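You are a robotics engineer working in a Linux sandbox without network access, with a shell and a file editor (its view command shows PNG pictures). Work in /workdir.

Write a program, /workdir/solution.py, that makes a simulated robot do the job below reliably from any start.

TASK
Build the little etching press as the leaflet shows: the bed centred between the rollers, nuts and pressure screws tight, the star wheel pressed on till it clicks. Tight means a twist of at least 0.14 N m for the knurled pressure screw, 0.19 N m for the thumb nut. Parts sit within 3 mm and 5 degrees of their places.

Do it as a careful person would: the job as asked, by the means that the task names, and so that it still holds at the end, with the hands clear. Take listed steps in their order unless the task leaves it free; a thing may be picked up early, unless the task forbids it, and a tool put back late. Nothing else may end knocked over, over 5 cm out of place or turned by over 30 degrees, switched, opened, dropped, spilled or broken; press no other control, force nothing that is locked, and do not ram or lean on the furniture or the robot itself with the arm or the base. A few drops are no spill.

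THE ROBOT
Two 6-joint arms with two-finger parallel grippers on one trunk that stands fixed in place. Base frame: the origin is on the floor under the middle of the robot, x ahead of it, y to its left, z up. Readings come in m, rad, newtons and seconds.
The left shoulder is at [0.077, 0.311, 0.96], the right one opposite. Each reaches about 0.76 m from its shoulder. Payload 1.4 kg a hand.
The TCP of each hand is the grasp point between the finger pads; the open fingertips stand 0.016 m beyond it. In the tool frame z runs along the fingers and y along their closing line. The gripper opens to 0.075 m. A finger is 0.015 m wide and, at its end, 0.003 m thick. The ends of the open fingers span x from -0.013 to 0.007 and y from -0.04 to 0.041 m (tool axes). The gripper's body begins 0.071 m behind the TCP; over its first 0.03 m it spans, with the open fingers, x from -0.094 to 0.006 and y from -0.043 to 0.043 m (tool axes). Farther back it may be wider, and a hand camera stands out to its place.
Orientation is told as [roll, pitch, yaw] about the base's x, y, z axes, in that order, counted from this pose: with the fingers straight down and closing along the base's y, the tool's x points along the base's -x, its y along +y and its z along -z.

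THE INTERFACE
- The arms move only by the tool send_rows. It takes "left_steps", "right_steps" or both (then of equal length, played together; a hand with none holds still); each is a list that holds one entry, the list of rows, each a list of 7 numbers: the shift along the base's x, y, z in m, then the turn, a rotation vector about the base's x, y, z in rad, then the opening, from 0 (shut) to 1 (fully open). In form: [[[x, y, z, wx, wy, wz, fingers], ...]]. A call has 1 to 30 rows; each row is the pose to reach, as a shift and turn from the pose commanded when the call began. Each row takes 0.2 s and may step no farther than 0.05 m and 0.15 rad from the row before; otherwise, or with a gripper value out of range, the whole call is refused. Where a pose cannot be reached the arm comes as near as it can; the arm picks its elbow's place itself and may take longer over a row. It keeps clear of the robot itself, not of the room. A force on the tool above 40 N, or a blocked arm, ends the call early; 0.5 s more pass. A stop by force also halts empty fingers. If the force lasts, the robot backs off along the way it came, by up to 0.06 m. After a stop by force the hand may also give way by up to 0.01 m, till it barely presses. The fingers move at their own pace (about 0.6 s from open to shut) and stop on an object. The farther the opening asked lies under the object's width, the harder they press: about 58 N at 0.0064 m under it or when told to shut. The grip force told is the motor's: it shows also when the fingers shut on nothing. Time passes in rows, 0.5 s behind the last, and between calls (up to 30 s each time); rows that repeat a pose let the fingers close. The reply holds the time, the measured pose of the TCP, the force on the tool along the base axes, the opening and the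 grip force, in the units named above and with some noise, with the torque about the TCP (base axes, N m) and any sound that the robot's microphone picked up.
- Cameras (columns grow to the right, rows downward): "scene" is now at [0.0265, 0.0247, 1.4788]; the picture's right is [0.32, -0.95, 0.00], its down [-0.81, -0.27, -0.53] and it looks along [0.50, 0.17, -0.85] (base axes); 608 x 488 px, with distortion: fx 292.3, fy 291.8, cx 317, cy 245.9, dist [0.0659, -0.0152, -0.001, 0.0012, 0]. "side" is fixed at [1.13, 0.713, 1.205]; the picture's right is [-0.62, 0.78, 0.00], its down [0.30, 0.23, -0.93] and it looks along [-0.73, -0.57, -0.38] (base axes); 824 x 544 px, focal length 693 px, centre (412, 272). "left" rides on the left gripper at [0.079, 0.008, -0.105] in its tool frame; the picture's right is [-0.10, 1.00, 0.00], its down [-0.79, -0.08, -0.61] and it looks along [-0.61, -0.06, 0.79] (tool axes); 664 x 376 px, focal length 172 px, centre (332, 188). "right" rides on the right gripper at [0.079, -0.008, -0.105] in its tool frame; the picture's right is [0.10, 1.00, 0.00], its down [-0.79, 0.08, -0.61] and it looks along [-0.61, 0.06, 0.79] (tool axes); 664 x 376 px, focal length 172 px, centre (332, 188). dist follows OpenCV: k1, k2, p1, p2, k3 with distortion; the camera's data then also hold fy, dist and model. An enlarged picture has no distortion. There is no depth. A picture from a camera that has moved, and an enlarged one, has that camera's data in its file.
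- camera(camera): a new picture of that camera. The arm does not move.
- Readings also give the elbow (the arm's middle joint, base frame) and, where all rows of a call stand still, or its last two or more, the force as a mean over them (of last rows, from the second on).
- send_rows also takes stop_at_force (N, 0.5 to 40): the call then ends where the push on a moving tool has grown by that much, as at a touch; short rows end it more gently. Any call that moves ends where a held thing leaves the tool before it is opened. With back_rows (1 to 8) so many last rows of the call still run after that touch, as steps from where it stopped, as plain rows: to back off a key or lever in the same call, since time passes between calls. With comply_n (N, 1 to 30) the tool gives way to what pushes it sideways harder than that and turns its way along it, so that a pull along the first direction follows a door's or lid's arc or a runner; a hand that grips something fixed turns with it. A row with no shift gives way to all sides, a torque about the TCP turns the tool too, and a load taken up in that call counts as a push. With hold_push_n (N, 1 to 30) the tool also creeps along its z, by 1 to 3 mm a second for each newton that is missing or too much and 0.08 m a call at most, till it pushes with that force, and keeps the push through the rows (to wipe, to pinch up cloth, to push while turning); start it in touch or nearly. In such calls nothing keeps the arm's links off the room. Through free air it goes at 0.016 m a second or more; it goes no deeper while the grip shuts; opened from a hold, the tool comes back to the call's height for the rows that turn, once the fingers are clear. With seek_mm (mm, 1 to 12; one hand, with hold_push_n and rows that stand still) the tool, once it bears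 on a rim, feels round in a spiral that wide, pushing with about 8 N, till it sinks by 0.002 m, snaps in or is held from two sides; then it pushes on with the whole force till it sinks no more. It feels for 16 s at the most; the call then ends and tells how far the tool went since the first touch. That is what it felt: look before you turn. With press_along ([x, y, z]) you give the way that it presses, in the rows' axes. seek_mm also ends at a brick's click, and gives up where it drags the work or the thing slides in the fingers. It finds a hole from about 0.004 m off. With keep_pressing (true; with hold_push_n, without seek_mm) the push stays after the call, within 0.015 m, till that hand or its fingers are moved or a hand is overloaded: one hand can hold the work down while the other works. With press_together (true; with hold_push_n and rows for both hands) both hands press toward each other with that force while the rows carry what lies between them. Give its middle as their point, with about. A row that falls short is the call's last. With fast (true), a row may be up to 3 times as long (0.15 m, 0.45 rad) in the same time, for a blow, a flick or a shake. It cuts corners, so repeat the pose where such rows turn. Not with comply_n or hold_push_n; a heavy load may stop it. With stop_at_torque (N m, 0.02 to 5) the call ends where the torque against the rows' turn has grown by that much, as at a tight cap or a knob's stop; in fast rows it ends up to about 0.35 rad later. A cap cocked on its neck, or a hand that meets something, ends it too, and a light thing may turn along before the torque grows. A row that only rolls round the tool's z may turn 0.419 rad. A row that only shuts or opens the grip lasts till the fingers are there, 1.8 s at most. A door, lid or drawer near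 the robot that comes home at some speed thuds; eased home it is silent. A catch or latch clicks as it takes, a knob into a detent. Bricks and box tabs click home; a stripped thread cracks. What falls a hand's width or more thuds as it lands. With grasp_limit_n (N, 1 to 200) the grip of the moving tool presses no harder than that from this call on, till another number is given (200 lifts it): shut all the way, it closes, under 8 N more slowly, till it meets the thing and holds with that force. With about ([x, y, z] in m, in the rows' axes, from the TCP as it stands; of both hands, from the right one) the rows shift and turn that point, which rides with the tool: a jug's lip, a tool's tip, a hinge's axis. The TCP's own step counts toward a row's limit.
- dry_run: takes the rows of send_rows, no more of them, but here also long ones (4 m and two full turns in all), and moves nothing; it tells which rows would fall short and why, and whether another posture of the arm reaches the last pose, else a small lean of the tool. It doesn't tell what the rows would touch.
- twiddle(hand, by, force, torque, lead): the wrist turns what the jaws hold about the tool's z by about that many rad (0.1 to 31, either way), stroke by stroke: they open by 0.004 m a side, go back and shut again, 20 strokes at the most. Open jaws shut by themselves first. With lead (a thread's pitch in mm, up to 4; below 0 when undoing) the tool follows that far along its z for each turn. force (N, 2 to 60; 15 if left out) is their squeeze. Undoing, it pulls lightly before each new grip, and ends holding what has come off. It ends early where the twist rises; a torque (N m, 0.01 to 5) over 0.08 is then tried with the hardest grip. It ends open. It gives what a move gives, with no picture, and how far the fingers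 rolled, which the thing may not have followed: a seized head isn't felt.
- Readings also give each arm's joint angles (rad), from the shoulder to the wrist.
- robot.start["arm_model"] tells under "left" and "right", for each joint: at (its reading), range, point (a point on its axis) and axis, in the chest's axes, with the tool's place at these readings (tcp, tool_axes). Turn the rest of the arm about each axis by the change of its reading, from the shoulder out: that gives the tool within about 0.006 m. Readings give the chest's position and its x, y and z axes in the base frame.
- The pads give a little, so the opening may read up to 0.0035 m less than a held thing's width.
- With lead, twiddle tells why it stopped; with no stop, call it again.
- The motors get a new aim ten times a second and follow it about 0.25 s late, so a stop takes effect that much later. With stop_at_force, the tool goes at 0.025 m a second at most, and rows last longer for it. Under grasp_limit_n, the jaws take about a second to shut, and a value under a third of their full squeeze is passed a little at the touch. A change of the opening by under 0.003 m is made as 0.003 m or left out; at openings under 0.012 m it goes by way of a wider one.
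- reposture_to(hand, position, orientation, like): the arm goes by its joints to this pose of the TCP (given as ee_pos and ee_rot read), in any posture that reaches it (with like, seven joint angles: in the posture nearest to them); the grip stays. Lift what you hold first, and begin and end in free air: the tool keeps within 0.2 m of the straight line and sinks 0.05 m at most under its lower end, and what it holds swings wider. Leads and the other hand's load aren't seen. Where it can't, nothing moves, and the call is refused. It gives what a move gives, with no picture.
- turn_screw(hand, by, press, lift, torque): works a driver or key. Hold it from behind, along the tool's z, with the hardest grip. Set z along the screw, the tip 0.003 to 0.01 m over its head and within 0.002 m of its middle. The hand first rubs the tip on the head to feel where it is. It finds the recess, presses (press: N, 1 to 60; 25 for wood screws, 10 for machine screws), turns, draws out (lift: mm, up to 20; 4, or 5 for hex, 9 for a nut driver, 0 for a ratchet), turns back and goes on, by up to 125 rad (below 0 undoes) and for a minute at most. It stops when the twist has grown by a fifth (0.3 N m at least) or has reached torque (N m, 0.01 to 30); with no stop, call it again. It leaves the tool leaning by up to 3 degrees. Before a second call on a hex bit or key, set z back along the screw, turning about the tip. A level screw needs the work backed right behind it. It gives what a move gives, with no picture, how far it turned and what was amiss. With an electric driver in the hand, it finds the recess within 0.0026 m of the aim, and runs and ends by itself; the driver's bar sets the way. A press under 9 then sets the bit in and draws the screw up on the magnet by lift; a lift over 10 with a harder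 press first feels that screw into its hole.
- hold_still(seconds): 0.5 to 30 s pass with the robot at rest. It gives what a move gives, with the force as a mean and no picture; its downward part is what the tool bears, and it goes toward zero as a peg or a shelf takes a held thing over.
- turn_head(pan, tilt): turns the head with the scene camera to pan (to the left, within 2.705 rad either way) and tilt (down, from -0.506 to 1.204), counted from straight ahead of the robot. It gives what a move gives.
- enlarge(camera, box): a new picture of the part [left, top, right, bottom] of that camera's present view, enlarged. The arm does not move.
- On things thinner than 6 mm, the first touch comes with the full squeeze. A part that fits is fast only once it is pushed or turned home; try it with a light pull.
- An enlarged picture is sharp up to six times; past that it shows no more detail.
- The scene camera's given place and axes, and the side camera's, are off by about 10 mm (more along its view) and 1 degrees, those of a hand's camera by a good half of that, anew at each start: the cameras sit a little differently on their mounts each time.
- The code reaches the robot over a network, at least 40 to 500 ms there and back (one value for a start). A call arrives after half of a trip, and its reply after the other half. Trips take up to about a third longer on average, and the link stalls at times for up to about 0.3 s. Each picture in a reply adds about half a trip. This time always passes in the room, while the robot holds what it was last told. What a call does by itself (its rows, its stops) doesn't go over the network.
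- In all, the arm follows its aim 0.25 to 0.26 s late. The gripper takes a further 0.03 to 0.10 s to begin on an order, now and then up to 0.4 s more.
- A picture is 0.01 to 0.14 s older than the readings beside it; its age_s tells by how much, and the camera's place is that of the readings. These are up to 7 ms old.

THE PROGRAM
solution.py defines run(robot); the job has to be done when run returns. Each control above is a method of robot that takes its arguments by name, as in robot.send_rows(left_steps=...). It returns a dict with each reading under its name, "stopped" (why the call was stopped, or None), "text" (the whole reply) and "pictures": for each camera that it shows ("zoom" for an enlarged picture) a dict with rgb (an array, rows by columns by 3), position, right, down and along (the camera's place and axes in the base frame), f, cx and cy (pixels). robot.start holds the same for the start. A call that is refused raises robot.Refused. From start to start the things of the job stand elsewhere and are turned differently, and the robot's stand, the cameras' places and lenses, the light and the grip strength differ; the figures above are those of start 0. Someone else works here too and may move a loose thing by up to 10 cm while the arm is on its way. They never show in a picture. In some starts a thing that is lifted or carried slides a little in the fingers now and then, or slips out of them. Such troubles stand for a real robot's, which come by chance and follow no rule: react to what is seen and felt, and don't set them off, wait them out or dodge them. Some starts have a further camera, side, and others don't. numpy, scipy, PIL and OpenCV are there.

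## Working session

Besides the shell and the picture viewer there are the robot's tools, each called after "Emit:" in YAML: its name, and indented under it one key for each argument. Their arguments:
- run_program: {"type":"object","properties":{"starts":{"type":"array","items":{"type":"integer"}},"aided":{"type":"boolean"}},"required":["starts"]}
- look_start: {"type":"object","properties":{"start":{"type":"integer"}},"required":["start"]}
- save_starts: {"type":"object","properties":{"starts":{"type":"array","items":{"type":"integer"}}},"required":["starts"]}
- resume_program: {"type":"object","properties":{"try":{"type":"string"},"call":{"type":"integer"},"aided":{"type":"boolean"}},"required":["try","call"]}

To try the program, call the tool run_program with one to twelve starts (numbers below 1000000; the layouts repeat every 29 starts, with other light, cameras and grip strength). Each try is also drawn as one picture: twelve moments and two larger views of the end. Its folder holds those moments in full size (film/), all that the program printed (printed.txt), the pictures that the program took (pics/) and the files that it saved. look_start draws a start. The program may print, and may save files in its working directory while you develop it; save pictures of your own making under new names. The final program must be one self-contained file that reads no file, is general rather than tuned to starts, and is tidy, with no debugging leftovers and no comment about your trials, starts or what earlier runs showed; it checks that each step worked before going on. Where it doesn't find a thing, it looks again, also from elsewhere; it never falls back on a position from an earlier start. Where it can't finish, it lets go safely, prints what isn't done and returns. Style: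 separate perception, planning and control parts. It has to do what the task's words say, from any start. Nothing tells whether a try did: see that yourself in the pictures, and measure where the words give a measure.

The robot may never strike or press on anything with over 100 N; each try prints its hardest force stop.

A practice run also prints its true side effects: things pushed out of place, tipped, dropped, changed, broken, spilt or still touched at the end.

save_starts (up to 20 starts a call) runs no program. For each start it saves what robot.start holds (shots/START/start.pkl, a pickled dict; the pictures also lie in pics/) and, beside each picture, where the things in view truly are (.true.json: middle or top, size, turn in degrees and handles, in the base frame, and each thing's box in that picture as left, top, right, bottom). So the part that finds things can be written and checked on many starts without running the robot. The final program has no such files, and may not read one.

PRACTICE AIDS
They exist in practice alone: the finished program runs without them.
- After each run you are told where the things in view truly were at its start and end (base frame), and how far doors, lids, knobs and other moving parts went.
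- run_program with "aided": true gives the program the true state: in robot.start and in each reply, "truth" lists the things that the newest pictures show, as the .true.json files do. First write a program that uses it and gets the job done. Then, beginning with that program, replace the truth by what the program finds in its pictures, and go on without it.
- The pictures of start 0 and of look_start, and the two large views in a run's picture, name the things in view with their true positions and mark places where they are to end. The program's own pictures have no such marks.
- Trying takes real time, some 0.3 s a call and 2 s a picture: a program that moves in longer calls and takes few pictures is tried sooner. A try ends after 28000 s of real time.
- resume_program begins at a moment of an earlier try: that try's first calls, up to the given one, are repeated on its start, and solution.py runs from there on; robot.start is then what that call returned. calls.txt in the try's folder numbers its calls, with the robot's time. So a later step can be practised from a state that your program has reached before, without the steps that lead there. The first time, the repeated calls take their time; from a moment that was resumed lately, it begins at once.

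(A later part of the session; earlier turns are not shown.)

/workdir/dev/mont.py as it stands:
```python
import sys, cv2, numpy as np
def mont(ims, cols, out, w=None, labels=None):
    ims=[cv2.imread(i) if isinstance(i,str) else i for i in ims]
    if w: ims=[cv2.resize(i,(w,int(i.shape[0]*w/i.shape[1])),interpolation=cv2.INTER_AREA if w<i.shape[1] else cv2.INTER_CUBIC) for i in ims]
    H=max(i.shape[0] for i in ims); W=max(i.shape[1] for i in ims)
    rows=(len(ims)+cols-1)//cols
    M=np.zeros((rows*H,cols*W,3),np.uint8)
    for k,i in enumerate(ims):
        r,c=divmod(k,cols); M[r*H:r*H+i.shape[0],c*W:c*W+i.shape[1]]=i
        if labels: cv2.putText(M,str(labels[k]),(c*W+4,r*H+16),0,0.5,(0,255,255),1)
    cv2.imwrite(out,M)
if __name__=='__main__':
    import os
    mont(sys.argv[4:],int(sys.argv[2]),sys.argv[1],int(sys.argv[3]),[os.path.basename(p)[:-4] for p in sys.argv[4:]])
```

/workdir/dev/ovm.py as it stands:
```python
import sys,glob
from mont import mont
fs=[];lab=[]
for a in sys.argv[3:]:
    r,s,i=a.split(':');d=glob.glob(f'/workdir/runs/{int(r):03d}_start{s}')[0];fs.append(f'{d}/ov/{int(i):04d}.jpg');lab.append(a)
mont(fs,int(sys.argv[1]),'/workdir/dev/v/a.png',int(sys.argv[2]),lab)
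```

```bash
cd /workdir; sed -n 886,925p runs/048_start55/log.txt | sed 's/^\[ *\([0-9]*\) *\([0-9]*\)[.0-9]* *[0-9]*\]/\1/' | cut -c1-130; grep -h "TRUTH released" runs/04[0-8]*/log.txt | grep -E ", 1[0-9][0-9]\)" | cut -c1-120
```

```text
853 close 322 left thumb nut 0.82 n251 f970 [0.4, -1.7, 0.5, -10.6, 11.8, -0.6]
853 bring ease 1.874
854 STOP stopped in row 6 (left hand): the held thing left the tool; the commanded pose is now the measured one
856 MISHAP the left arm was stopped on its way: stopped in row 6 (left hand): the held thing left the tool; the commanded pose is 
856 SNAPSHOT mishap856 call 856
861 track 323 scene 0.72 n378 f1215 innov [-0.3, 0.2, -0.0, -0.1, -0.4, 1.2] resid [-0.0, 0.0, -0.0, -0.0, 0.0, 0.0]
865 lying 324 scene thumb nut r0 0.76 e31 f1658 [418.5, -259.3, 740.4] 0.0
865 ADDED thumb nut [418.47, -259.29, 740.36] [0.0, 0.0, 0.0] 0.760
866 lying 325 scene screw holder r0 0.95 e115 f1654 [590.4, -298.5, 742.2] -87.4
866 TRANSFER thumb nut left 0.760  None tilt 50.000
869 lying 326 left thumb nut r0 0.72 e60 f703 [420.6, -262.0, 738.7] 0.0
870 take 0.022 [-2.4, 1.5, -0.4, 1.8, -6.6, -2.1] [-2.0, 2.3, 1.6]
871 close 327 left thumb nut 0.71 n318 f1027 [-0.4, 0.9, 0.8, -4.0, 7.2, 8.4]
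876 take 0.000 [-4.2, 0.9, -0.9, 2.9, -23.6, -0.7] [-0.1, -0.4, 4.3]
877 close 328 left thumb nut 0.63 n302 f1034 [-0.9, 0.1, 0.4, -8.8, 5.0, -2.5]
882 take 0.000 [-3.6, 1.4, -0.8, 9.2, -13.2, -2.5] [0.3, 1.2, 4.8]
883 width 0.024 [0.0, 0.7, 1.3]
884 lifted [10.0, -0.0, 0.5, 0.4, 31.2, -1.5] [1.3, -0.8, -1.6] [0.0, -0.01, -0.03] [-0.25, 5.81, 1.59, 23.85, 0.35, -0.45]
885 close 329 left thumb nut 0.61 n279 f1034 [0.2, -1.1, -0.3, 0.6, -4.0, 0.2]
885 bring ease 2.060
887 track 330 left 0.64 n474 f314 innov [0.5, 1.3, -1.3, -0.7, 1.0, 0.3] resid [0.3, 0.9, -1.2, -0.6, 1.0, 1.3]
888 close 331 left thumb nut 0.60 n248 f956 [-1.5, 2.1, -0.3, 58.3, 28.5, 1.2]
888 close 332 left  0.72 n483 f956 [0.3, 0.0, -0.0, -1.0, 0.0, 5.2]
888 studs 0.788 302 [-0.09, -0.01, -0.01, 0.17, -0.04, 0.21]
888 line [-7.8, 4.2, -1.9, 13.6, 102.2, 2.9]
892   -> [0.1, 0.0, -0.5, -12.9, -7.9, -12.4]
893 close 333 left thumb nut 0.59 n252 f895 [-0.5, 0.6, -0.2, 20.7, 13.0, -0.3]
893 close 334 left  0.74 n567 f895 [0.5, -2.6, 1.8, -6.4, -3.2, -1.6]
893 studs 0.798 258 [0.12, -0.05, 0.02, 0.15, 0.04, -0.17]
893 line [-0.9, 1.5, -2.0, -11.6, 19.7, -10.8]
898   -> [0.0, 0.4, -0.0, -8.7, 13.3, -28.2]
899 dip 0 [-0.6, 0.7, 4.8, -3.9, 27.0, -28.1] [-0.9, 0.0, 0.3]
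900 close 335 left thumb nut 0.63 n288 f1034 [0.0, -0.2, 0.3, -23.0, -18.6, -0.6]
900 close 336 left  0.77 n447 f1034 [-0.2, 1.1, -1.6, 1.1, 0.6, 0.1]
900 studs 0.858 231 [-0.12, 0.02, -0.02, 0.12, -0.06, 0.08]
900 seen [-0.2, -0.1, 6.7, 0.1, -2.8, -28.3]
902 close 337 left thumb nut 0.64 n116 f1034 [-2.1, -0.2, -0.0, 5.6, 3.6, 5.2]
902 close 338 left  0.81 n442 f1034 [0.1, 0.8, -0.0, -0.7, 0.8, 0.8]
902 studs 0.836 223 [-0.03, -0.01, -0.04, 0.07, -0.07, 0.05]
902 felt [1.9, -2.7, 3.5] [-3.0, -0.5, 1.0]
[1081 1815.7 2231] TRUTH released [([0.549, 0.137, 0.915], 164.0, 180)] F [0.0, -0.7, -1.8] M [-0.03, -0.03, 0.0] w 0.03
```

```bash
cd /workdir/dev; python ovm.py 3 520 048:55:324 048:55:326 048:55:327 048:55:329 048:55:322 048:55:335
```

```text
(no output)
```

View /workdir/dev/v/a.png

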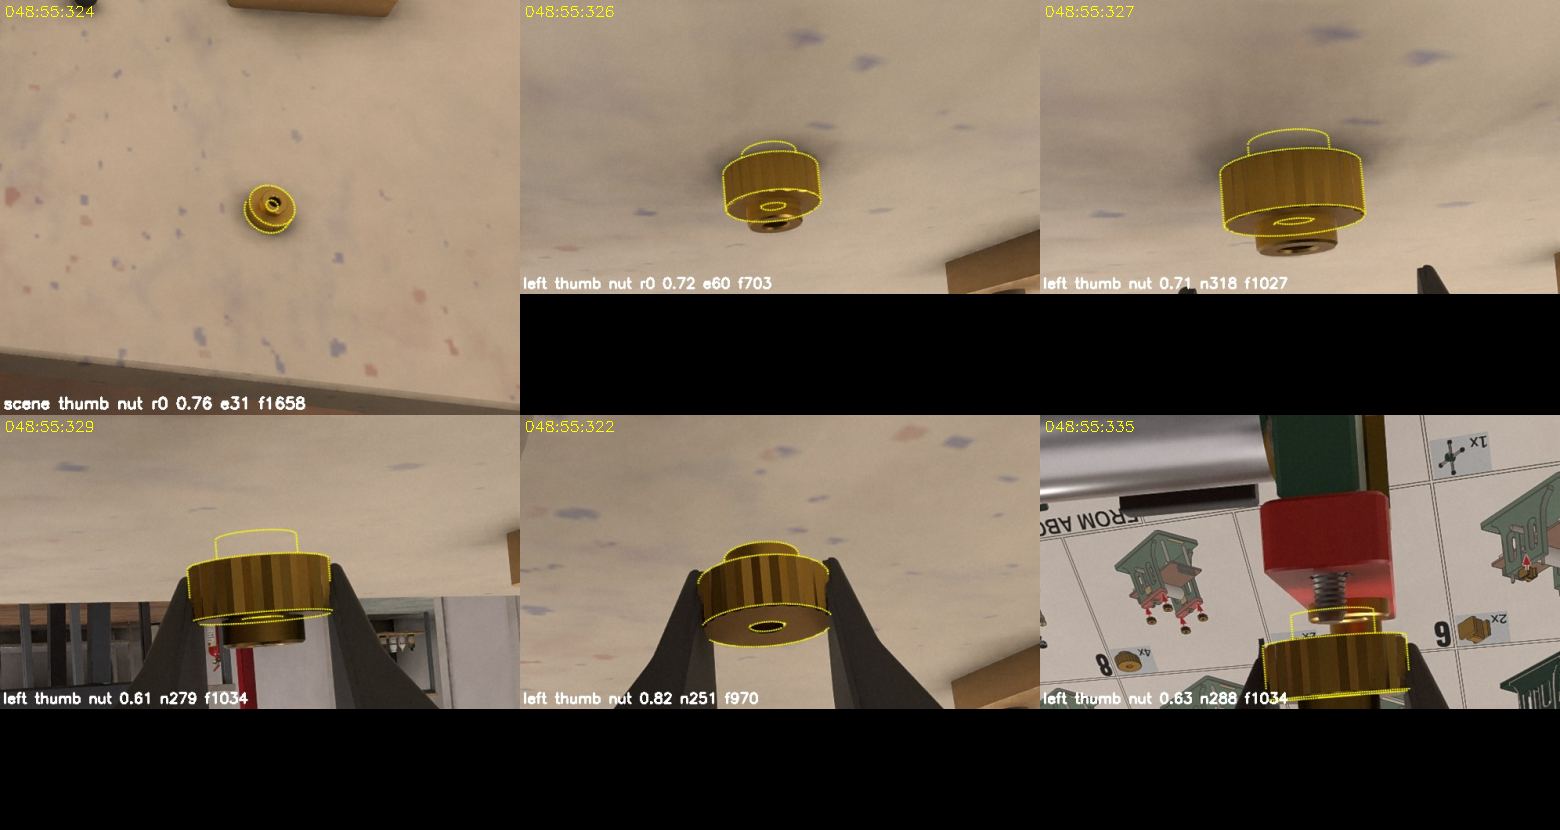

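```bash
cd /workdir; cat src/i_plans.py; cat dev/off.py
```

```text
# ======================================================================================
# Planning: where to look from, how to hold a part and where to put it down
# ======================================================================================
def tool_axes(yaw, tilt, roll=0.0):
    return rot_z(yaw) @ rot_y(-tilt) @ rot_x(roll) @ FINGERS_DOWN


def parked(chain):
    """A posture beside the work, out of the other arm's way and out of the head's sight."""
    s = side_of(chain.hand)
    return chain.joints(pose(tool_axes(s * 55 * DEG, 15 * DEG), (0.22, s * 0.52, 1.03)))


def viewpoints(chain, mount, room, target, ranges, lowest):
    """All postures of a coarse grid from which the hand's camera has the target between the open fingers."""
    yaw, tilt, roll, away = (a.ravel() for a in np.meshgrid(np.arange(-80, 81, 16) * DEG, np.arange(0, 71, 10) * DEG,
                                                           np.arange(-30, 31, 15) * DEG, ranges))
    axes = tool_axes(chain.bearing(target) + yaw, tilt, roll)
    places = target - away[:, None] * (axes @ unit([-0.25, 0, 1])) - axes @ mount[:3, 3]
    q = chain.joints(pose(axes, places))
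    q = q[(chain.margin(q) > 0.15) & (places[:, 2] > lowest)]
    if not len(q):
        return q
    beside, under = room.clearance(chain, q, hand_balls(chain.hand, FULL_OPENING) + [0, 0, 0, 0.02])
    return q[(beside > 0.025) & (under > 0.03)]


def lookout(bench, chain, mount, target):
    """A posture from which the hand's camera has a steep and free view of a point on the table, or None."""
    q = viewpoints(chain, mount, bench.room(), target, (0.22, 0.28, 0.35), bench.table + 0.08)
    if not len(q):
        return None
    sights = (chain.tool(q) @ mount)[:, :3, 3] - target
    free = bench.room().gap(target + sights[:, None] * np.linspace(0.1, 0.8, 20)[:, None], 0.0)
    worth = sights[:, 2] / np.linalg.norm(sights, axis=1) + 15 * free
    return q[worth.argmax()] if free[worth.argmax()] > 0 else None


def varied(postures, start, count):
    """Some of the postures that differ most, in an order that makes for short ways from the start."""
    spans = np.linalg.norm(postures[:, None] - postures, axis=2)
    chosen = [int(spans.mean(1).argmin())]
    while len(chosen) < min(count, len(postures)):
        chosen.append(int(spans[chosen].min(0).argmax()))
    tours = ([start] + [postures[k] for k in order] for order in itertools.permutations(chosen))
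    return min(tours, key=lambda tour: np.abs(np.diff(tour, axis=0)).max(1).sum())[1:]


class Seat:
    """A part's place in the stand's frame, and the straight way there along the part's own z.

    way: how far out (mm) that way begins, where the part may first touch, and where the fit gets close.
    slack: the shifts (mm) and turns (degrees), in the stand's axes, that may stay when it sets out.
    fall: how far it may be left to slide down by itself where the hand can't follow."""

    def __init__(self, kind, at, way, slack, fall=0):
        self.kind, self.at, self.slack, self.out = kind, at, slack, at[:3, 2]
        self.upright = self.out[2] > 0.5
        self.hover, self.entry, self.throat, self.fall = np.r_[way, fall] / 1000


ROLLER_SLACK = (0.7, 0.6, 2), (0.8, 20, 0.6)
THREAD_SLACK = (0.4, 0.4, 1.5), (1.2, 1.2, 20)
BED_SEAT = Seat(BED, mm(0, 0, 89.7), (88, 60, 59), ((1, 0.5, 2), (1.5, 0.8, 0.35)))
LEFT_SCREW, RIGHT_SCREW = (Seat(SCREW, mm(0, y, 148.3), (27, 17.7, 17), THREAD_SLACK) for y in (59, -59))
LEAFLET = (
    [Seat(DRIVE_ROLLER, mm(0, 0, 71.7), (97, 86, 77), ROLLER_SLACK, fall=12)],
    [BED_SEAT],
    [Seat(PRESSURE_ROLLER, mm(0, 0, 113.6), (55, 44, 35), ROLLER_SLACK)],
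    [Seat(BLOCK, mm(0, y, 119.5), (40, 30.2, 24.5), ((0.6, 0.6, 2), (2, 2, 2))) for y in (59, -59)],
    [Seat(BRIDGE, mm(0, y, 150), (32, 20, 19.3), ((0.45, 0.45, 1.5), (2, 1, 0.5))) for y in (59, -59)],
    [Seat(NUT, mm(44, y, 161.8), (20, 9, 8), THREAD_SLACK) for y in (59, -59)],
    [Seat(NUT, mm(-44, y, 161.8), (20, 9, 8), THREAD_SLACK) for y in (59, -59)],
    [LEFT_SCREW],
    [RIGHT_SCREW],
    [Seat(WHEEL, mm(0, -70, 71.7) @ UPRIGHT, (32, 20.3, 19.5), ((0.5, 1.5, 0.5), (1.5, 20, 1.5)))])
SEATS_OF = {kind: [seat for seats in LEAFLET for seat in seats if seat.kind is kind] for kind in PARTS}
SMALL_PARTS = BLOCK, BRIDGE, NUT, WHEEL
PICK_HOVER, TURN_HOVER = 0.04, 0.022
PICK_SPARE, RELEASE_SPARE, TURN_SPARE = 0.016, 0.008, 0.012
FEASIBLE = 0.15
BRACE_POINT, FINGERTIP = np.array([0, 0.066, 0.048]), np.array([0.001, 0, 0.0145])


def alike_grasps(kind, grasps):
    """Tool poses in the part's frame: a row for each way to hold it, a column for each turn that is alike."""
    return kind.alike[None] @ grasps[:, None]


def resting_ease(room, chain, at, grasps, opening):
    """How easily a hand takes a part from a pose on the table, or leaves it there, by each of the grasps."""
    return room.ease(chain, moved(at, max(room.table - at[2, 3], 0) * EZ) @ grasps, opening, PICK_HOVER * EZ)


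def seating_ease(bench, chain, seat, grasps):
    out = bench.stand[:3, :3] @ seat.out
    return bench.room().ease(chain, moved(bench.stand @ seat.at, out * seat.fall) @ grasps,
                             seat.kind.width + RELEASE_SPARE, out * (seat.hover - seat.fall))


def easiest_seat(bench, arm, seats):
    """Of the seats the one to which an arm most easily brings what it holds, or None."""
    eases = {seat: seating_ease(bench, arm.chain, seat, seat.kind.alike @ inverse(arm.grip)).max()
             for seat in seats if seat.kind is arm.held.kind}
    return max((seat for seat in eases if eases[seat] > FEASIBLE), key=eases.get, default=None)


def seating_turn(bench, chain, seat, grip):
    """Of the turns in which a held part may sit the easiest; for a nut or a screw, with room to turn it on."""
    kind, grasps = seat.kind, seat.kind.alike @ inverse(grip)
    reach = np.clip(chain.margin(chain.joints(bench.stand @ seat.at @ grasps)), 0, 0.2)
    eases = seating_ease(bench, chain, seat, grasps) + 0.1 * reach
    if kind in (NUT, SCREW):
        eases = eases * (1 + np.min([np.roll(eases, k) for k in range(1, 5)], 0))
    log('bring ease', float(eases.max()))
    return kind.alike[middling(eases)]


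def merits(grasps):
    """Of two ways to hold a part, that near its middle and with the more upright fingers is the better."""
    off = np.linalg.norm(apply(grasps, PINCH[None])[:, 0, :2], axis=1)
    return 1 - 6 * (off - off.min()) - 0.3 * np.abs(np.arccos(-grasps[:, 2, 2]) - 15 * DEG)


def jointly(*eases):
    least = np.min(eases, 0)
    return (least > FEASIBLE) * (least + 0.2 * np.mean(eases, 0))


def middling(eases):
    """The index of the best of a ring of values; of equal ones, that with the best neighbours."""
    around = sum(np.roll(eases, k) / (1 + abs(k)) for k in range(-4, 5))
    return int((eases + 0.02 * around).argmax())


class Transfer:
    """One hand takes a thing by a grasp, and brings it to a seat or else to a spot on the table."""

    def __init__(self, worth, hand, thing, grasp, seat=None, spot=None, makeshift=False):
        self.worth, self.hand, self.thing, self.grasp = worth, hand, thing, grasp
        self.seat, self.spot, self.makeshift = seat, spot, makeshift
        self.opening = holds(thing)[makeshift][2]


def best_of(transfers):
    return max((t for t in transfers if t.worth > 0), key=lambda t: t.worth, default=None)


def direct_transfer(bench, chains, seats):
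    """The easiest way to fill one of the seats without putting the part down between, or None."""
    kind, options = seats[0].kind, []
    grasps = alike_grasps(kind, kind.grasps)
    for hand, chain in chains.items():
        puts = [seating_ease(bench, chain, seat, grasps).max(1) for seat in seats]
        for thing in bench.loose(kind) if np.max(puts) > FEASIBLE else ():
            take = resting_ease(bench.room(), chain, thing.at, grasps, kind.width + PICK_SPARE)
            for seat, put in zip(seats, puts):
                worth = jointly(take.max(1), put) * merits(kind.grasps)
                k = worth.argmax()
                options.append(Transfer(worth[k], hand, thing, grasps[k, middling(take[k])], seat))
    return best_of(options)


def regrasp(bench, chains, thing, at):
    """The easiest way to take hold of a fitted part that is at a pose, or None."""
    kind, options = thing.kind, []
    grasps = alike_grasps(kind, kind.grasps)
    for hand, chain in chains.items():
        take = resting_ease(bench.room([thing]), chain, at, grasps, kind.width + PICK_SPARE)
        worth = jointly(take.max(1)) * merits(kind.grasps)
        k = worth.argmax()
        options.append(Transfer(worth[k], hand, thing, grasps[k, middling(take[k])]))
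    return best_of(options)


def free_spots(bench, thing, rest, count=24, inset=0.01):
    """Poses, well spread over the ground that the kit covers, in which the thing would rest clear of all else."""
    kind, room = thing.kind, bench.room([thing])
    grid = np.array([(x, y, bench.table) for x in np.arange(0.2, 0.66, 0.02) for y in np.arange(-0.4, 0.6, 0.02)])
    grid = grid[(bench.depths(grid) > inset) & (room.gap(grid[:, None], min(kind.radius, 0.035)) > 0.025)]
    chosen = [int(np.linalg.norm(grid - [0.36, bench.stand[1, 3], bench.table], axis=1).argmin())] if len(grid) else []
    while 0 < len(chosen) < min(count, len(grid)):
        chosen.append(int(np.linalg.norm(grid[:, None] - grid[chosen], axis=2).min(1).argmax()))
    balls, yaws = solid_balls(kind.solids), np.arange(0, rest.yaws.max() + 0.01, 30 * DEG)
    spots = [spot for place in grid[chosen] for spot in rest.poses(place, yaws)]
    return [spot for spot in spots if room.gap(apply(spot, balls[:, :3]), balls[:, 3]) > 0.015]


def aside_spot(bench, chain, thing, grasp, width):
    """The spot at which a hand most easily leaves what it holds; for want of a better, where that came from."""
    spots, room = [thing.at] + free_spots(bench, thing, thing.kind.on_table), bench.room()
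    eases = [resting_ease(room, chain, spot, thing.kind.alike @ grasp, width + RELEASE_SPARE).max() for spot in spots]
    eases[0] *= 0.01 if thing.kind is SCREW else 1
    return spots[int(np.argmax(eases))]


def best_few(worths, count=10):
    order = np.argsort(-worths)
    good = order[worths[order] > 0]
    return good[::max(1, len(good) // count)] if len(good) > 3 * count else good[:count]


def holds(thing):
    """The ways to take a part from the table: whether only makeshift, the grasps, and the fingers' opening."""
    kind, others = thing.kind, FALLEN_GRASPS if thing.fallen else MAKESHIFT_GRASPS
    return [(False, kind.grasps, kind.width + PICK_SPARE)] + ([(True, *others[kind])] if kind in others else [])


def staging_transfer(bench, chains, seats, things=None, later=None):
    """A way to move a part to where, on the bench as it is later, some hand can take it for a seat; or None."""
    kind, options, later = seats[0].kind, [], later or bench
    proper, finals = alike_grasps(kind, kind.grasps), {}
    for chain in chains.values():
        put = np.max([seating_ease(later, chain, seat, proper).max(1) for seat in seats], 0)
        rows = best_few(jointly(put) * merits(kind.grasps))
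        if len(rows):
            finals[chain] = proper[rows], put[rows], merits(kind.grasps)[rows]

    def promise(thing, spot):
        room, opening = later.room([thing]), kind.width + PICK_SPARE
        return max(((jointly(resting_ease(room, chain, spot, grasps, opening).max(1), put) * merit).max()
                    for chain, (grasps, put, merit) in finals.items()), default=0)

    ways = sorted(((*way, thing) for thing in things or bench.loose(kind) for way in holds(thing)), key=lambda w: w[0])
    for (makeshift, singles, opening, thing), hand in itertools.product(ways, HANDS):
        if makeshift and best_of(options) and best_of(options).worth > 0.5:
            break
        room, grasps = bench.room([thing]), alike_grasps(kind, singles)
        take = resting_ease(room, chains[hand], thing.at, grasps, opening)
        rows = best_few(jointly(take.max(1)) * merits(singles))
        for spot in free_spots(bench, thing, kind.on_table) if len(rows) else ():
            leave = resting_ease(room, chains[hand], spot, grasps[rows], opening).max(1)
            worth = jointly(take[rows].max(1), leave) * merits(singles)[rows] * (0.6 if makeshift else 1)
            if worth.max() > 0:
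                k = rows[worth.argmax()]
                worth = worth.max() * promise(thing, spot) * (1 - 0.3 * apart(spot, thing.at)[0])
                options.append(Transfer(worth, hand, thing, grasps[k, middling(take[k])], None, spot, makeshift))
    return best_of(options)


def righting_transfer(bench, chains, seats):
    """A way to turn a fallen part most of the way up or, failing that, to bring it nearer to a hand; or None."""
    kind, options = seats[0].kind, []
    fallen = [thing for thing in bench.loose(kind) if thing.fallen]
    for angle, lift in ((112, 0), (78, 0), (64, 0), (50, 0), (64, 12), (50, 12), (0, 0)):
        for thing, chain in itertools.product(fallen, chains.values()):
            (singles, opening), room = FALLEN_GRASPS[kind], bench.room([thing])
            grasps, way = alike_grasps(kind, singles), kind.on_table.turn - thing.rest.turn
            turn = thing.rest.turn + unit(way) * min(angle * DEG, norm(way))
            take = resting_ease(room, chain, thing.at, grasps, opening)
            rows = np.flatnonzero(take.max(1) > FEASIBLE)
            landing = Rest(kind.mesh, kind.spot, turn / DEG, range(360), lift)
            for spot in free_spots(bench, thing, landing, 12, 0.04) if len(rows) else ():
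                worth = jointly(take[rows].max(1), resting_ease(room, chain, spot, grasps[rows], opening).max(1))
                worth *= 1 - 2 * abs(norm((spot[:3, 3] - chain.shoulder)[:2]) - 0.35)
                k = rows[worth.argmax()]
                options.append(Transfer(worth.max(), chain.hand, thing, grasps[k, middling(take[k])], None, spot, True))
        if best_of(options):
            log('righting', angle)
            break
    return best_of(options)


def foreseen(bench, kind, stand):
    """The bench as it will be, with the stand at a pose, when it is a kind's turn."""
    earlier = PARTS[:PARTS.index(kind)]
    fitted = [Thing(other, seat.at, True) for other in earlier for seat in SEATS_OF[other]]
    return Sketch(bench, stand, [t for t in bench.things if t.kind not in earlier] + fitted)


def taking_ease(room, chains, thing):
    return max(resting_ease(room, chain, thing.at, alike_grasps(thing.kind, singles), opening).max()
               for chain in chains.values() for _, singles, opening in holds(thing))


def hemmed_in(bench, chains, thing):
    """Whether it is the press that keeps the hands from a loose part."""
    free = taking_ease(bench.room([thing, STAND] + bench.fitted()), chains, thing)
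    return taking_ease(bench.room([thing]), chains, thing) < min(0.7 * free, 0.35)


def roomier_stand(bench, chains, thing):
    """The nearest pose to either side in which the stand lets a hand at a loose part."""
    balls, others = solid_balls(STAND.solids), bench.room([STAND] + bench.fitted())
    stands = [bench.stand @ shift(y=y / 100) for y in range(-10, 11) if abs(y) > 1]
    stands = [bench.stand] + [at for at in stands if others.gap(apply(at, balls[:, :3]), balls[:, 3]) > 0.003]
    eases = [taking_ease(Sketch(bench, at, bench.things).room([thing]), chains, thing) for at in stands]
    return stands[int(np.argmax(np.minimum(eases, 0.45) - apart(np.array(stands), bench.stand)[0]))]


def relay_transfer(bench, chains, seats):
    """For the left screw, which only the left hand can reach: the right hand stands it in the right bridge."""
    return direct_transfer(bench, chains, [RIGHT_SCREW]) if seats == [LEFT_SCREW] else None


def next_transfer(bench, chains, seats):
    """The plainest way to get a part for one of the seats on its way, or None."""
    plans = direct_transfer, relay_transfer, staging_transfer, righting_transfer
    return next(filter(None, (plan(bench, chains, seats) for plan in plans)), None)


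def clearing_transfer(bench, chains, seats):
    """A way to move another small part that keeps the hands from the one that is wanted, or None."""
    wanted = bench.loose(seats[0].kind)
    others = [other for kind in SMALL_PARTS for other in bench.loose(kind) if other not in wanted]
    others.sort(key=lambda other: min(apart(other.at, thing.at)[0] for thing in wanted) - other.kind.radius)
    if not next_transfer(Sketch(bench, bench.stand, [t for t in bench.things if t not in others[:2]]), chains, seats):
        return None
    kind = others[0].kind
    return staging_transfer(bench, chains, SEATS_OF[kind], others[:1], foreseen(bench, kind, bench.stand))


def heading(tool):
    """The direction, seen from above, in which the fingers of a leaning hand point."""
    return math.atan2(-tool[0, 1], tool[1, 1])


class Stroke:
    """The swing of a hand about an upright thread: a grasp, and the headings from which and to which it goes."""
    STEP = 5 * DEG

    def __init__(self, bench, chain, thing, at, drop, grasps):
        self.hand, self.worth = chain.hand, 0.0
        yaws = chain.bearing(at[:3, 3]) + np.arange(-22, 23) * self.STEP
        tools = pose(rot_z(yaws), at[:3, 3] - drop * EZ)[None] @ grasps[:, None]
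        eases = bench.room([thing]).ease(chain, tools, thing.kind.width + TURN_SPARE, drop * EZ, 0.0025)
        hovers = chain.margin(chain.joints(moved(tools, (drop + TURN_HOVER) * EZ))) > 0.1
        for grasp, ease, hover in zip(grasps, eases, hovers):
            for least in (0.8, 0.65, 0.5, 0.35, 0.2):
                edges = np.flatnonzero(np.diff(np.r_[0, ease > least, 0]))
                for first, after in edges.reshape(-1, 2):
                    worth = (after - 1 - first) * self.STEP * least * hover[(first + after - 1) // 2]
                    if worth > self.worth:
                        self.worth, self.grasp, self.begin, self.end = worth, grasp, yaws[after - 1], yaws[first]

    def tools(self, at, yaws, deeper=0.0):
        return pose(rot_z(yaws), at[:3, 3]) @ shift(deeper) @ self.grasp


def swing(begin, end, step):
    """Angles from begin to end, no more than step apart, easing in and out."""
    count = int(abs(end - begin) / step) + 2
    speeds = np.minimum(np.minimum(np.arange(1, count + 1), np.arange(count, 0, -1)) / 2, 1)
    return begin + (end - begin) * np.cumsum(speeds) / speeds.sum()


def brace(bench, chain):
    """The tool pose in which the shut fingers best bear against the hand's own side of the stand, or None."""
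    yaw, tilt, spin = (a.ravel() * DEG for a in np.meshgrid(np.arange(-90, 1, 10), np.arange(20, 81, 10),
                                                            np.arange(-90, 91, 30)))
    side = side_of(chain.hand)
    axes, out = tool_axes(side * yaw, tilt) @ rot_z(spin), side * bench.stand[:3, 1]
    tools = bench.stand @ pose(axes, BRACE_POINT * [1, side, 1] - axes @ FINGERTIP)
    worth = bench.room().ease(chain, moved(tools, 0.009 * out), 0.0, 0.03 * out) * (0.2 - tools[:, :3, 2] @ out)
    return tools[worth.argmax()] if worth.max() > 0.03 else None
from harness import *;import glob
from PIL import Image
from mont import mont
class R: calls=0;t=0
ROBOT[0]=R()
def load(f):
    j=json.load(open(f));j['rgb']=np.array(Image.open(f[:-5]+'.png').convert('RGB'));return j
def run_dir(r,s): return f'/workdir/runs/{r:03d}_start{s}'
def pic_of(r,s,call):
    d=run_dir(r,s);n=[int(l.split()[0]) for l in open(d+'/calls.txt') if l.split() and l.split()[0].isdigit() and ('enlarge' in l)]
    fs=sorted((f for f in glob.glob(d+'/pics/*_zoom.json') if not f.endswith('true.json')),key=lambda f:int(os.path.basename(f).split('_')[0]))
    assert len(n)==len(fs),(len(n),len(fs))
    return load(fs[n.index(call)])
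def state(r,s,name): os.chdir('/tmp');return restore(run_dir(r,s)+f'/state_{name}.pkl')
def show(items,cols=2,w=700):
    fs=[]
    for k,im in enumerate(items): fs.append(f'/tmp/s{k}.jpg');cv2.imwrite(fs[-1],im)
    mont(fs,cols,'/workdir/dev/v/a.png',w,list(range(len(fs))))
```

```bash
cd /workdir; cat src/d_edges.py src/f_bench.py; cat dev/ed.py
```

```text
# ======================================================================================
# Perception: pictures, and fitting a mesh to the edges in them
# ======================================================================================
class View:
    """A picture without distortion and the pose that its camera is said to have."""

    def __init__(self, picture):
        self.rgb = np.ascontiguousarray(picture["rgb"])
        self.f, self.centre = float(picture["f"]), np.array([picture["cx"], picture["cy"]], float) - 0.5
        axes = np.column_stack([picture["right"], picture["down"], picture["along"]])
        self.told = pose(Rotation.from_matrix(axes).as_matrix(), picture["position"])
        self.size = np.array(self.rgb.shape[1::-1])
        self._tones = {}

    def tones(self, blur):
        """The picture on a scale that gives dark and light parts a like contrast."""
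        if blur not in self._tones:
            smooth = cv2.GaussianBlur(self.rgb.astype(np.float32), (0, 0), blur)
            self._tones[blur] = np.log(smooth + 30)
        return self._tones[blur]

    def project(self, points):
        return points[..., :2] / np.maximum(points[..., 2:], 1e-3) * self.f + self.centre

    def rays(self, pixels):
        xy = (np.asarray(pixels, float) - self.centre) / self.f
        return np.concatenate([xy, np.ones(xy.shape[:-1] + (1,))], -1)

    def holds(self, pixels, border=0):
        return ((pixels >= border) & (pixels <= self.size - 1 - border)).all(-1)


def hidden(points, mesh, slack=0.0008):
    """Which points lie behind the mesh; both are given in the camera's frame."""
    front = ((mesh.normals * mesh.corners[:, 0]).sum(1) < 0) & (mesh.corners[:, :, 2].max(1) > 0.005)
    a, b, c = mesh.corners[front].transpose(1, 0, 2)
    volume = (np.cross(a, b) * c).sum(1)
    solid = np.abs(volume) > 1e-14
    a, b, c, volume, signs = a[solid], b[solid], c[solid], volume[solid, None], mesh.signs[front][solid]
    nearer = (points * (1 - slack / np.linalg.norm(points, axis=1, keepdims=True)) + [3e-6, 2e-6, 0])
    nearer = nearer.astype(np.float32)
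    u, v, w = (nearer @ (np.cross(p, q) / volume).astype(np.float32).T for p, q in ((b, c), (c, a), (a, b)))
    return ((u > 0) & (v > 0) & (w > 0) & (u + v + w > 1)) @ signs.astype(np.float32) > 0.5


class Outline:
    """Points on the visible edges of a mesh at a pose in the camera's frame."""

    def __init__(self, view, mesh, placed, screen=None, most=500):
        local = mesh.at(placed)
        sight = local.ends.mean(1)
        facing = -(local.sides * sight[:, None]).sum(2) / np.linalg.norm(sight, axis=1, keepdims=True)
        rim = (facing[:, 0] > 0) != (facing[:, 1] > 0)
        shown = np.flatnonzero((rim | (mesh.sharp & (facing.min(1) > 0))) & (local.ends[:, :, 2].min(1) > 0.02))
        pixels = view.project(local.ends[shown])
        inside = ((pixels.max(1) > 0) & (pixels.min(1) < view.size)).all(1)
        shown, pixels = shown[inside], pixels[inside]
        lengths = np.minimum(np.linalg.norm(pixels[:, 1] - pixels[:, 0], axis=1), 1500)
        run = np.r_[0, np.cumsum(lengths)]
        solid = local if screen is None else join(local, screen)
        spacing = max(3.0, run[-1] / (6 * most))
        marks = np.arange(spacing / 2, run[-1], spacing)
        k = np.searchsorted(run, marks, side="right") - 1
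        share = ((marks - run[k]) / lengths[k])[:, None]
        ends = mesh.ends[shown[k]]
        points = ends[:, 0] + share * (ends[:, 1] - ends[:, 0])
        seen = apply(placed, points)
        keep = np.flatnonzero(view.holds(view.project(seen), 4))
        keep = keep[::max(1, len(keep) // (2 * most))]
        keep = keep[~hidden(seen[keep], solid)]
        along = (pixels[k, 1] - pixels[k, 0])[keep] / lengths[k][keep, None]
        self.points, self.across = points[keep], np.c_[-along[:, 1], along[:, 0]]
        self.edge, self.share, self.rim = shown[k][keep], share[keep], rim[shown[k]][keep]
        self.pixels = view.project(seen[keep])

    def __len__(self):
        return len(self.points)


EDGE_FAINT, EDGE_CLEAR, MESH_ACCURACY = 0.012, 0.06, 0.00016


def edge_profiles(view, pixels, across, span, blur):
    """How fast the tone and the colour change along each point's normal, at offsets -span .. span."""
    offsets = np.arange(-span - 1, span + 2, dtype=np.float32)
    grid = pixels[:, None] + across[:, None] * offsets[:, None]
    along = np.c_[across[:, 1], -across[:, 0]][:, None]
    tones = sum(cv2.remap(view.tones(blur), (grid + s * along).astype(np.float32), None, cv2.INTER_LINEAR,
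                          borderMode=cv2.BORDER_REPLICATE) for s in (-1.5, 0, 1.5)) / 3
    return [np.linalg.norm(c[:, 2:] - c[:, :-2], axis=2) / 2 for c in (tones, np.exp(tones))]


def nearest_edges(view, pixels, across, reach):
    """For each point the offset of the likeliest edge about reach pixels around it, and its clearness.

    Tones choose the edge; colours, which don't draw it to its dark side, tell just where it is."""
    span = int(2.5 * reach + 2)
    strength, change = edge_profiles(view, pixels, across, span, 0.9 if reach < 5 else 1.4)
    here, offsets = strength[:, 1:-1], np.arange(-span + 1, span)
    peak = (here >= strength[:, :-2]) & (here > strength[:, 2:]) & (here > EDGE_FAINT)
    clearness = peak * here / (here + EDGE_CLEAR)
    best = (clearness * np.exp(-0.5 * (offsets / reach) ** 2)).argmax(1)
    rows = np.arange(len(best))
    before, top, after = (change[rows, best + k] for k in range(3))
    fine = np.clip(0.5 * (before - after) / np.minimum(before - 2 * top + after, -1e-6), -1, 1)
    return offsets[best] + fine, clearness[rows, best]


class Fit:
    """A pose in the camera's frame, how well the picture bears it out, and how firmly it is fixed."""

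    def __init__(self, placed, score=0.0, count=0, information=None):
        self.placed, self.score, self.count, self.information = placed, score, count, information

    def evidence(self, chance=0.3):
        """How many more points lie on edges than would by chance."""
        return (self.score - chance) * self.count


def refine(view, mesh, placed, screen=None, reaches=(6, 3, 2, 1.5), prior=None, most=500):
    """Draws the pose to the picture's edges. prior is a pose and the information (6 x 6) about it."""
    centre, belief = prior or (placed, np.diag(1 / np.array([0.03] * 3 + [0.3] * 3) ** 2))
    for reach in reaches:
        outline = Outline(view, mesh, placed, screen, most)
        if len(outline) < 12:
            return Fit(placed)
        offsets, clearness = nearest_edges(view, outline.pixels, outline.across, reach)
        goal = (outline.pixels * outline.across).sum(1) + offsets
        noise = max(0.4 * reach, 0.6) * math.sqrt(max(len(outline) / 40, 1))
        for _ in range(3):
            seen = apply(placed, outline.points)
            miss = goal - (view.project(seen) * outline.across).sum(1)
            slope = np.c_[outline.across, -(outline.across * seen[:, :2]).sum(1) / seen[:, 2]]
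            slope = (slope * view.f / seen[:, 2:]) @ placed[:3, :3]
            jacobian = np.c_[slope, np.cross(outline.points, slope)]
            weighted = jacobian.T * (clearness / (1 + (miss / (0.6 * reach)) ** 2) / noise ** 2)
            information = weighted @ jacobian
            pull = weighted @ miss + belief @ pose_twist(inverse(placed) @ centre)
            placed = placed @ twist_pose(np.linalg.solve(information + belief, pull))
    tolerance = np.maximum(1.0, MESH_ACCURACY * view.f / seen[:, 2])
    agreement = np.minimum(clearness / 0.35, 1) * np.exp(-0.5 * (miss / tolerance) ** 2)
    return Fit(placed, float(agreement.mean()), len(outline), information)


def oriented_edges(view, step):
    """Eight maps, shrunk by step, of how clear an edge of each direction is at each place."""
    key = ("oriented", step)
    if key not in view._tones:
        tones = view.tones(max(0.9, 0.45 * step))[::step, ::step]
        dx, dy = (cv2.Sobel(tones, -1, i, 1 - i, ksize=3) / 8 for i in (1, 0))
        xx, xy, yy = (dx * dx).sum(2), (dx * dy).sum(2), (dy * dy).sum(2)
        strength, direction = np.sqrt(xx + yy), 0.5 * np.arctan2(2 * xy, xx - yy)
        clearness = strength ** 2 / (strength ** 2 + EDGE_CLEAR ** 2)
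        view._tones[key] = np.stack([clearness * (np.cos(direction - k * math.pi / 8) ** 6 - 0.2)
                                     for k in range(8)])
    return view._tones[key]


def slide(view, mesh, placed, radius, screen=None):
    """The best sideways shift of a pose, within radius pixels, and its score."""
    outline = Outline(view, mesh, placed, screen, 120)
    if len(outline) < 12:
        return placed, -1.0
    extent = np.ptp(outline.pixels, axis=0).max()
    step = int(np.clip(extent / 70, 1, 4))
    span = int(radius / step) + 1
    maps = np.pad(oriented_edges(view, step), ((0, 0), (span, span + 1), (span, span + 1)))
    bins = np.round(np.arctan2(outline.across[:, 1], outline.across[:, 0]) * 8 / math.pi).astype(int) % 8
    cells = np.round(outline.pixels / step).astype(int)
    total = sum(maps[k, v:v + 2 * span + 1, u:u + 2 * span + 1] for k, (u, v) in zip(bins, cells)) / len(outline)
    v, u = np.unravel_index(total.argmax(), total.shape)
    middle = outline.pixels.mean(0)
    before, after = view.rays([middle, middle + step * np.array([u - span, v - span])])
    return pose(rot(turn_onto(before, after))) @ placed, float(total.max())


def search(view, mesh, guesses, radius, screen=None, prior=None, tries=3):
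    """The best fit from several guesses, each of which may be radius metres off sideways.

    prior, if given, makes a prior for refine from a pose."""
    slid = sorted((slide(view, mesh, g, radius * view.f / g[2, 3], screen) for g in guesses), key=lambda s: -s[1])
    fits = [refine(view, mesh, placed, screen, (6, 4, 3, 2, 1.5, 1.5), prior and prior(placed))
            for placed, _ in slid[:tries]]
    return max(fits, key=Fit.evidence)
# ======================================================================================
# Perception: what is on the table
# ======================================================================================
class Thing:
    """A part at a pose. Once it is fitted to the press the pose counts from the stand."""

    def __init__(self, kind, at, fitted=False, rest=None):
        self.kind, self.at, self.fitted, self.carried, self.rest = kind, at, fitted, False, rest or kind.rests[0]

    @property
    def fallen(self):
        return self.rest.turn.any()


class Bench:
    """What is believed to be where."""

    def __init__(self, calibration):
        self.calibration, self.things, self.ground = calibration, [], np.zeros((0, 2), np.float32)

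    def note_ground(self):
        """Wherever things lie there is table; so there is between them."""
        feet = [apply(at, kind.bounds)[:, :2] for kind, at in self.placed()]
        self.ground = cv2.convexHull(np.concatenate([self.ground] + feet).astype(np.float32))[:, 0]

    def depths(self, points):
        """How far inside the known piece of table the points lie."""
        return np.array([cv2.pointPolygonTest(self.ground, (float(x), float(y)), True) for x, y, _ in points])

    @property
    def stand(self):
        return self.calibration.stand()

    @property
    def table(self):
        return self.stand[2, 3]

    def fitted(self):
        return [t for t in self.things if t.fitted]

    def occupant(self, seat):
        return next((t for t in self.fitted() if t.kind is seat.kind and apart(t.at, seat.at)[0] < 0.02), None)

    def press(self, without=()):
        """The stand with the parts on it as one kind. Of the parts only the bridges, which sit firm, show edges."""
        parts = [(t.kind.mesh if t.kind is BRIDGE else t.kind.mesh.without_edges()).at(t.at)
                 for t in self.fitted() if t not in without]
        return Kind(STAND.name, 1, join(STAND.mesh, *parts), STAND.solids, [])

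    def loose(self, kind):
        return [t for t in self.things if t.kind is kind and not t.fitted]

    def lacking(self):
        return [kind for kind in PARTS if sum(t.kind is kind for t in self.things) < kind.count]

    def placed(self, without=()):
        """The kind and the pose of everything but the things named and those in a hand."""
        stand = self.stand
        rest = [(t.kind, stand @ t.at if t.fitted else t.at) for t in self.things
                if t not in without and not t.carried]
        return rest if STAND in without else [(STAND, stand)] + rest

    def room(self, without=()):
        solids = [solid for kind, at in self.placed(without) for solid in placed_solids(kind, at)]
        return Room(self.table, solids + [SHOULDER_BEAM])

    def screen(self, camera, centre, radius, without=()):
        """In a camera's frame, the meshes that may hide some of a ball."""
        back, sight = inverse(camera), centre - camera[:3, 3]
        meshes = []
        for kind, at in self.placed(without):
            middle = apply(at, kind.middle) - camera[:3, 3]
            share = np.clip(middle @ sight / (sight @ sight), 0, 1)
            if norm(middle - share * sight) < kind.radius + share * radius:
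                meshes.append(kind.mesh.without_edges().at(back @ at))
        return meshes


class Sketch(Bench):
    """A bench as it might be."""
    stand = None

    def __init__(self, bench, stand, things):
        super().__init__(None)
        self.stand, self.things, self.ground = stand, things, bench.ground


def ground_colour(pixels):
    """The table's colour, from pixels of which the lighter half mostly shows it."""
    return np.median(pixels[pixels.sum(1) >= np.median(pixels.sum(1))], 0) * 0.96


def colour_masks(rgb, table_colour):
    """The pixels of each of the kit's colours, told by how they differ from the table's."""
    red, green, blue = np.log((cv2.GaussianBlur(rgb, (0, 0), 0.8) + 5.0) / (table_colour + 5.0)).transpose(2, 0, 1)
    warm, cool, light = red - green, blue - green, (red + green + blue) / 3
    return {"green": (warm < -0.18) & (light < -0.2),
            "brown": (warm > 0.12) & (warm < 0.36) & (np.abs(cool) < 0.11) & (light < -0.18),
            "red": (warm > 0.45) & (cool > -0.12),
            "brass": (cool < -0.42) & (warm < 0.35),
            "black": (light < -0.72) & (np.abs(warm) < 0.17) & (cool > 0.03),
            "steel": (cool > 0.085) & (warm < -0.02) & (light > -0.05)}


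def within_reach(points):
    return (points[..., 0] > 0.15) & np.any(
        [np.linalg.norm(points[..., :2] - shoulder_of(hand)[:2], axis=-1) < 0.76 for hand in HANDS], 0)


class Shot(View):
    """A view with its camera's best known pose and, in the camera's frame, the meshes that ride before it."""

    def __init__(self, picture, name, calibration, near=()):
        super().__init__(picture)
        self.name, self.near = name, list(near)
        self.camera = calibration.camera(name, self.told)

    def cast(self, pixels, height):
        """Where the pixels' rays meet a level plane."""
        rays = self.rays(pixels) @ self.camera[:3, :3].T
        return self.camera[:3, 3] + rays * (height - self.camera[2, 3]) / np.minimum(rays[..., 2:], -0.02)

    def pixels(self, points):
        return self.project(apply(inverse(self.camera), points))

    def screen(self, bench, kind, at, without):
        meshes = self.near + bench.screen(self.camera, apply(at, kind.middle), kind.radius, without)
        return join(*meshes) if meshes else None

    def patches(self, table):
        """By colour, the middle pixel and the area in square metres of each patch within the arms' reach."""
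        grid = np.stack(np.meshgrid(*map(np.arange, self.size)), -1)
        ground = self.cast(grid, table)
        inside = within_reach(ground)
        if inside.sum() < 100:
            return {}
        masks = colour_masks(self.rgb, ground_colour(self.rgb[inside]))
        found = {}
        for colour, mask in masks.items():
            joined = cv2.morphologyEx(np.uint8(mask & inside), cv2.MORPH_CLOSE, np.ones((3, 3), np.uint8))
            _, _, stats, middles = cv2.connectedComponentsWithStats(joined)
            ranges = np.linalg.norm(self.cast(middles, table) - self.camera[:3, 3], axis=1)
            found[colour] = list(zip(middles, stats[:, cv2.CC_STAT_AREA] * (ranges / self.f) ** 2))[1:]
        return found
def sub(f,a,b,n=1):
    p=f'/workdir/src/{f}.py' if not f.endswith('.py') else f
    s=open(p).read();assert s.count(a)>=1,('MISSING',f,a);assert n==0 or s.count(a)==n,(f,a,s.count(a));open(p,'w').write(s.replace(a,b))
def block(f,start,end,b):
    """replace from the text start up to (not including) the text end"""
    p=f'/workdir/src/{f}.py' if not f.endswith('.py') else f
    s=open(p).read();assert s.count(start)==1,(f,start,s.count(start));i=s.index(start);j=len(s) if end is None else s.index(end,i+1)
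    open(p,'w').write(s[:i]+b+s[j:])
```

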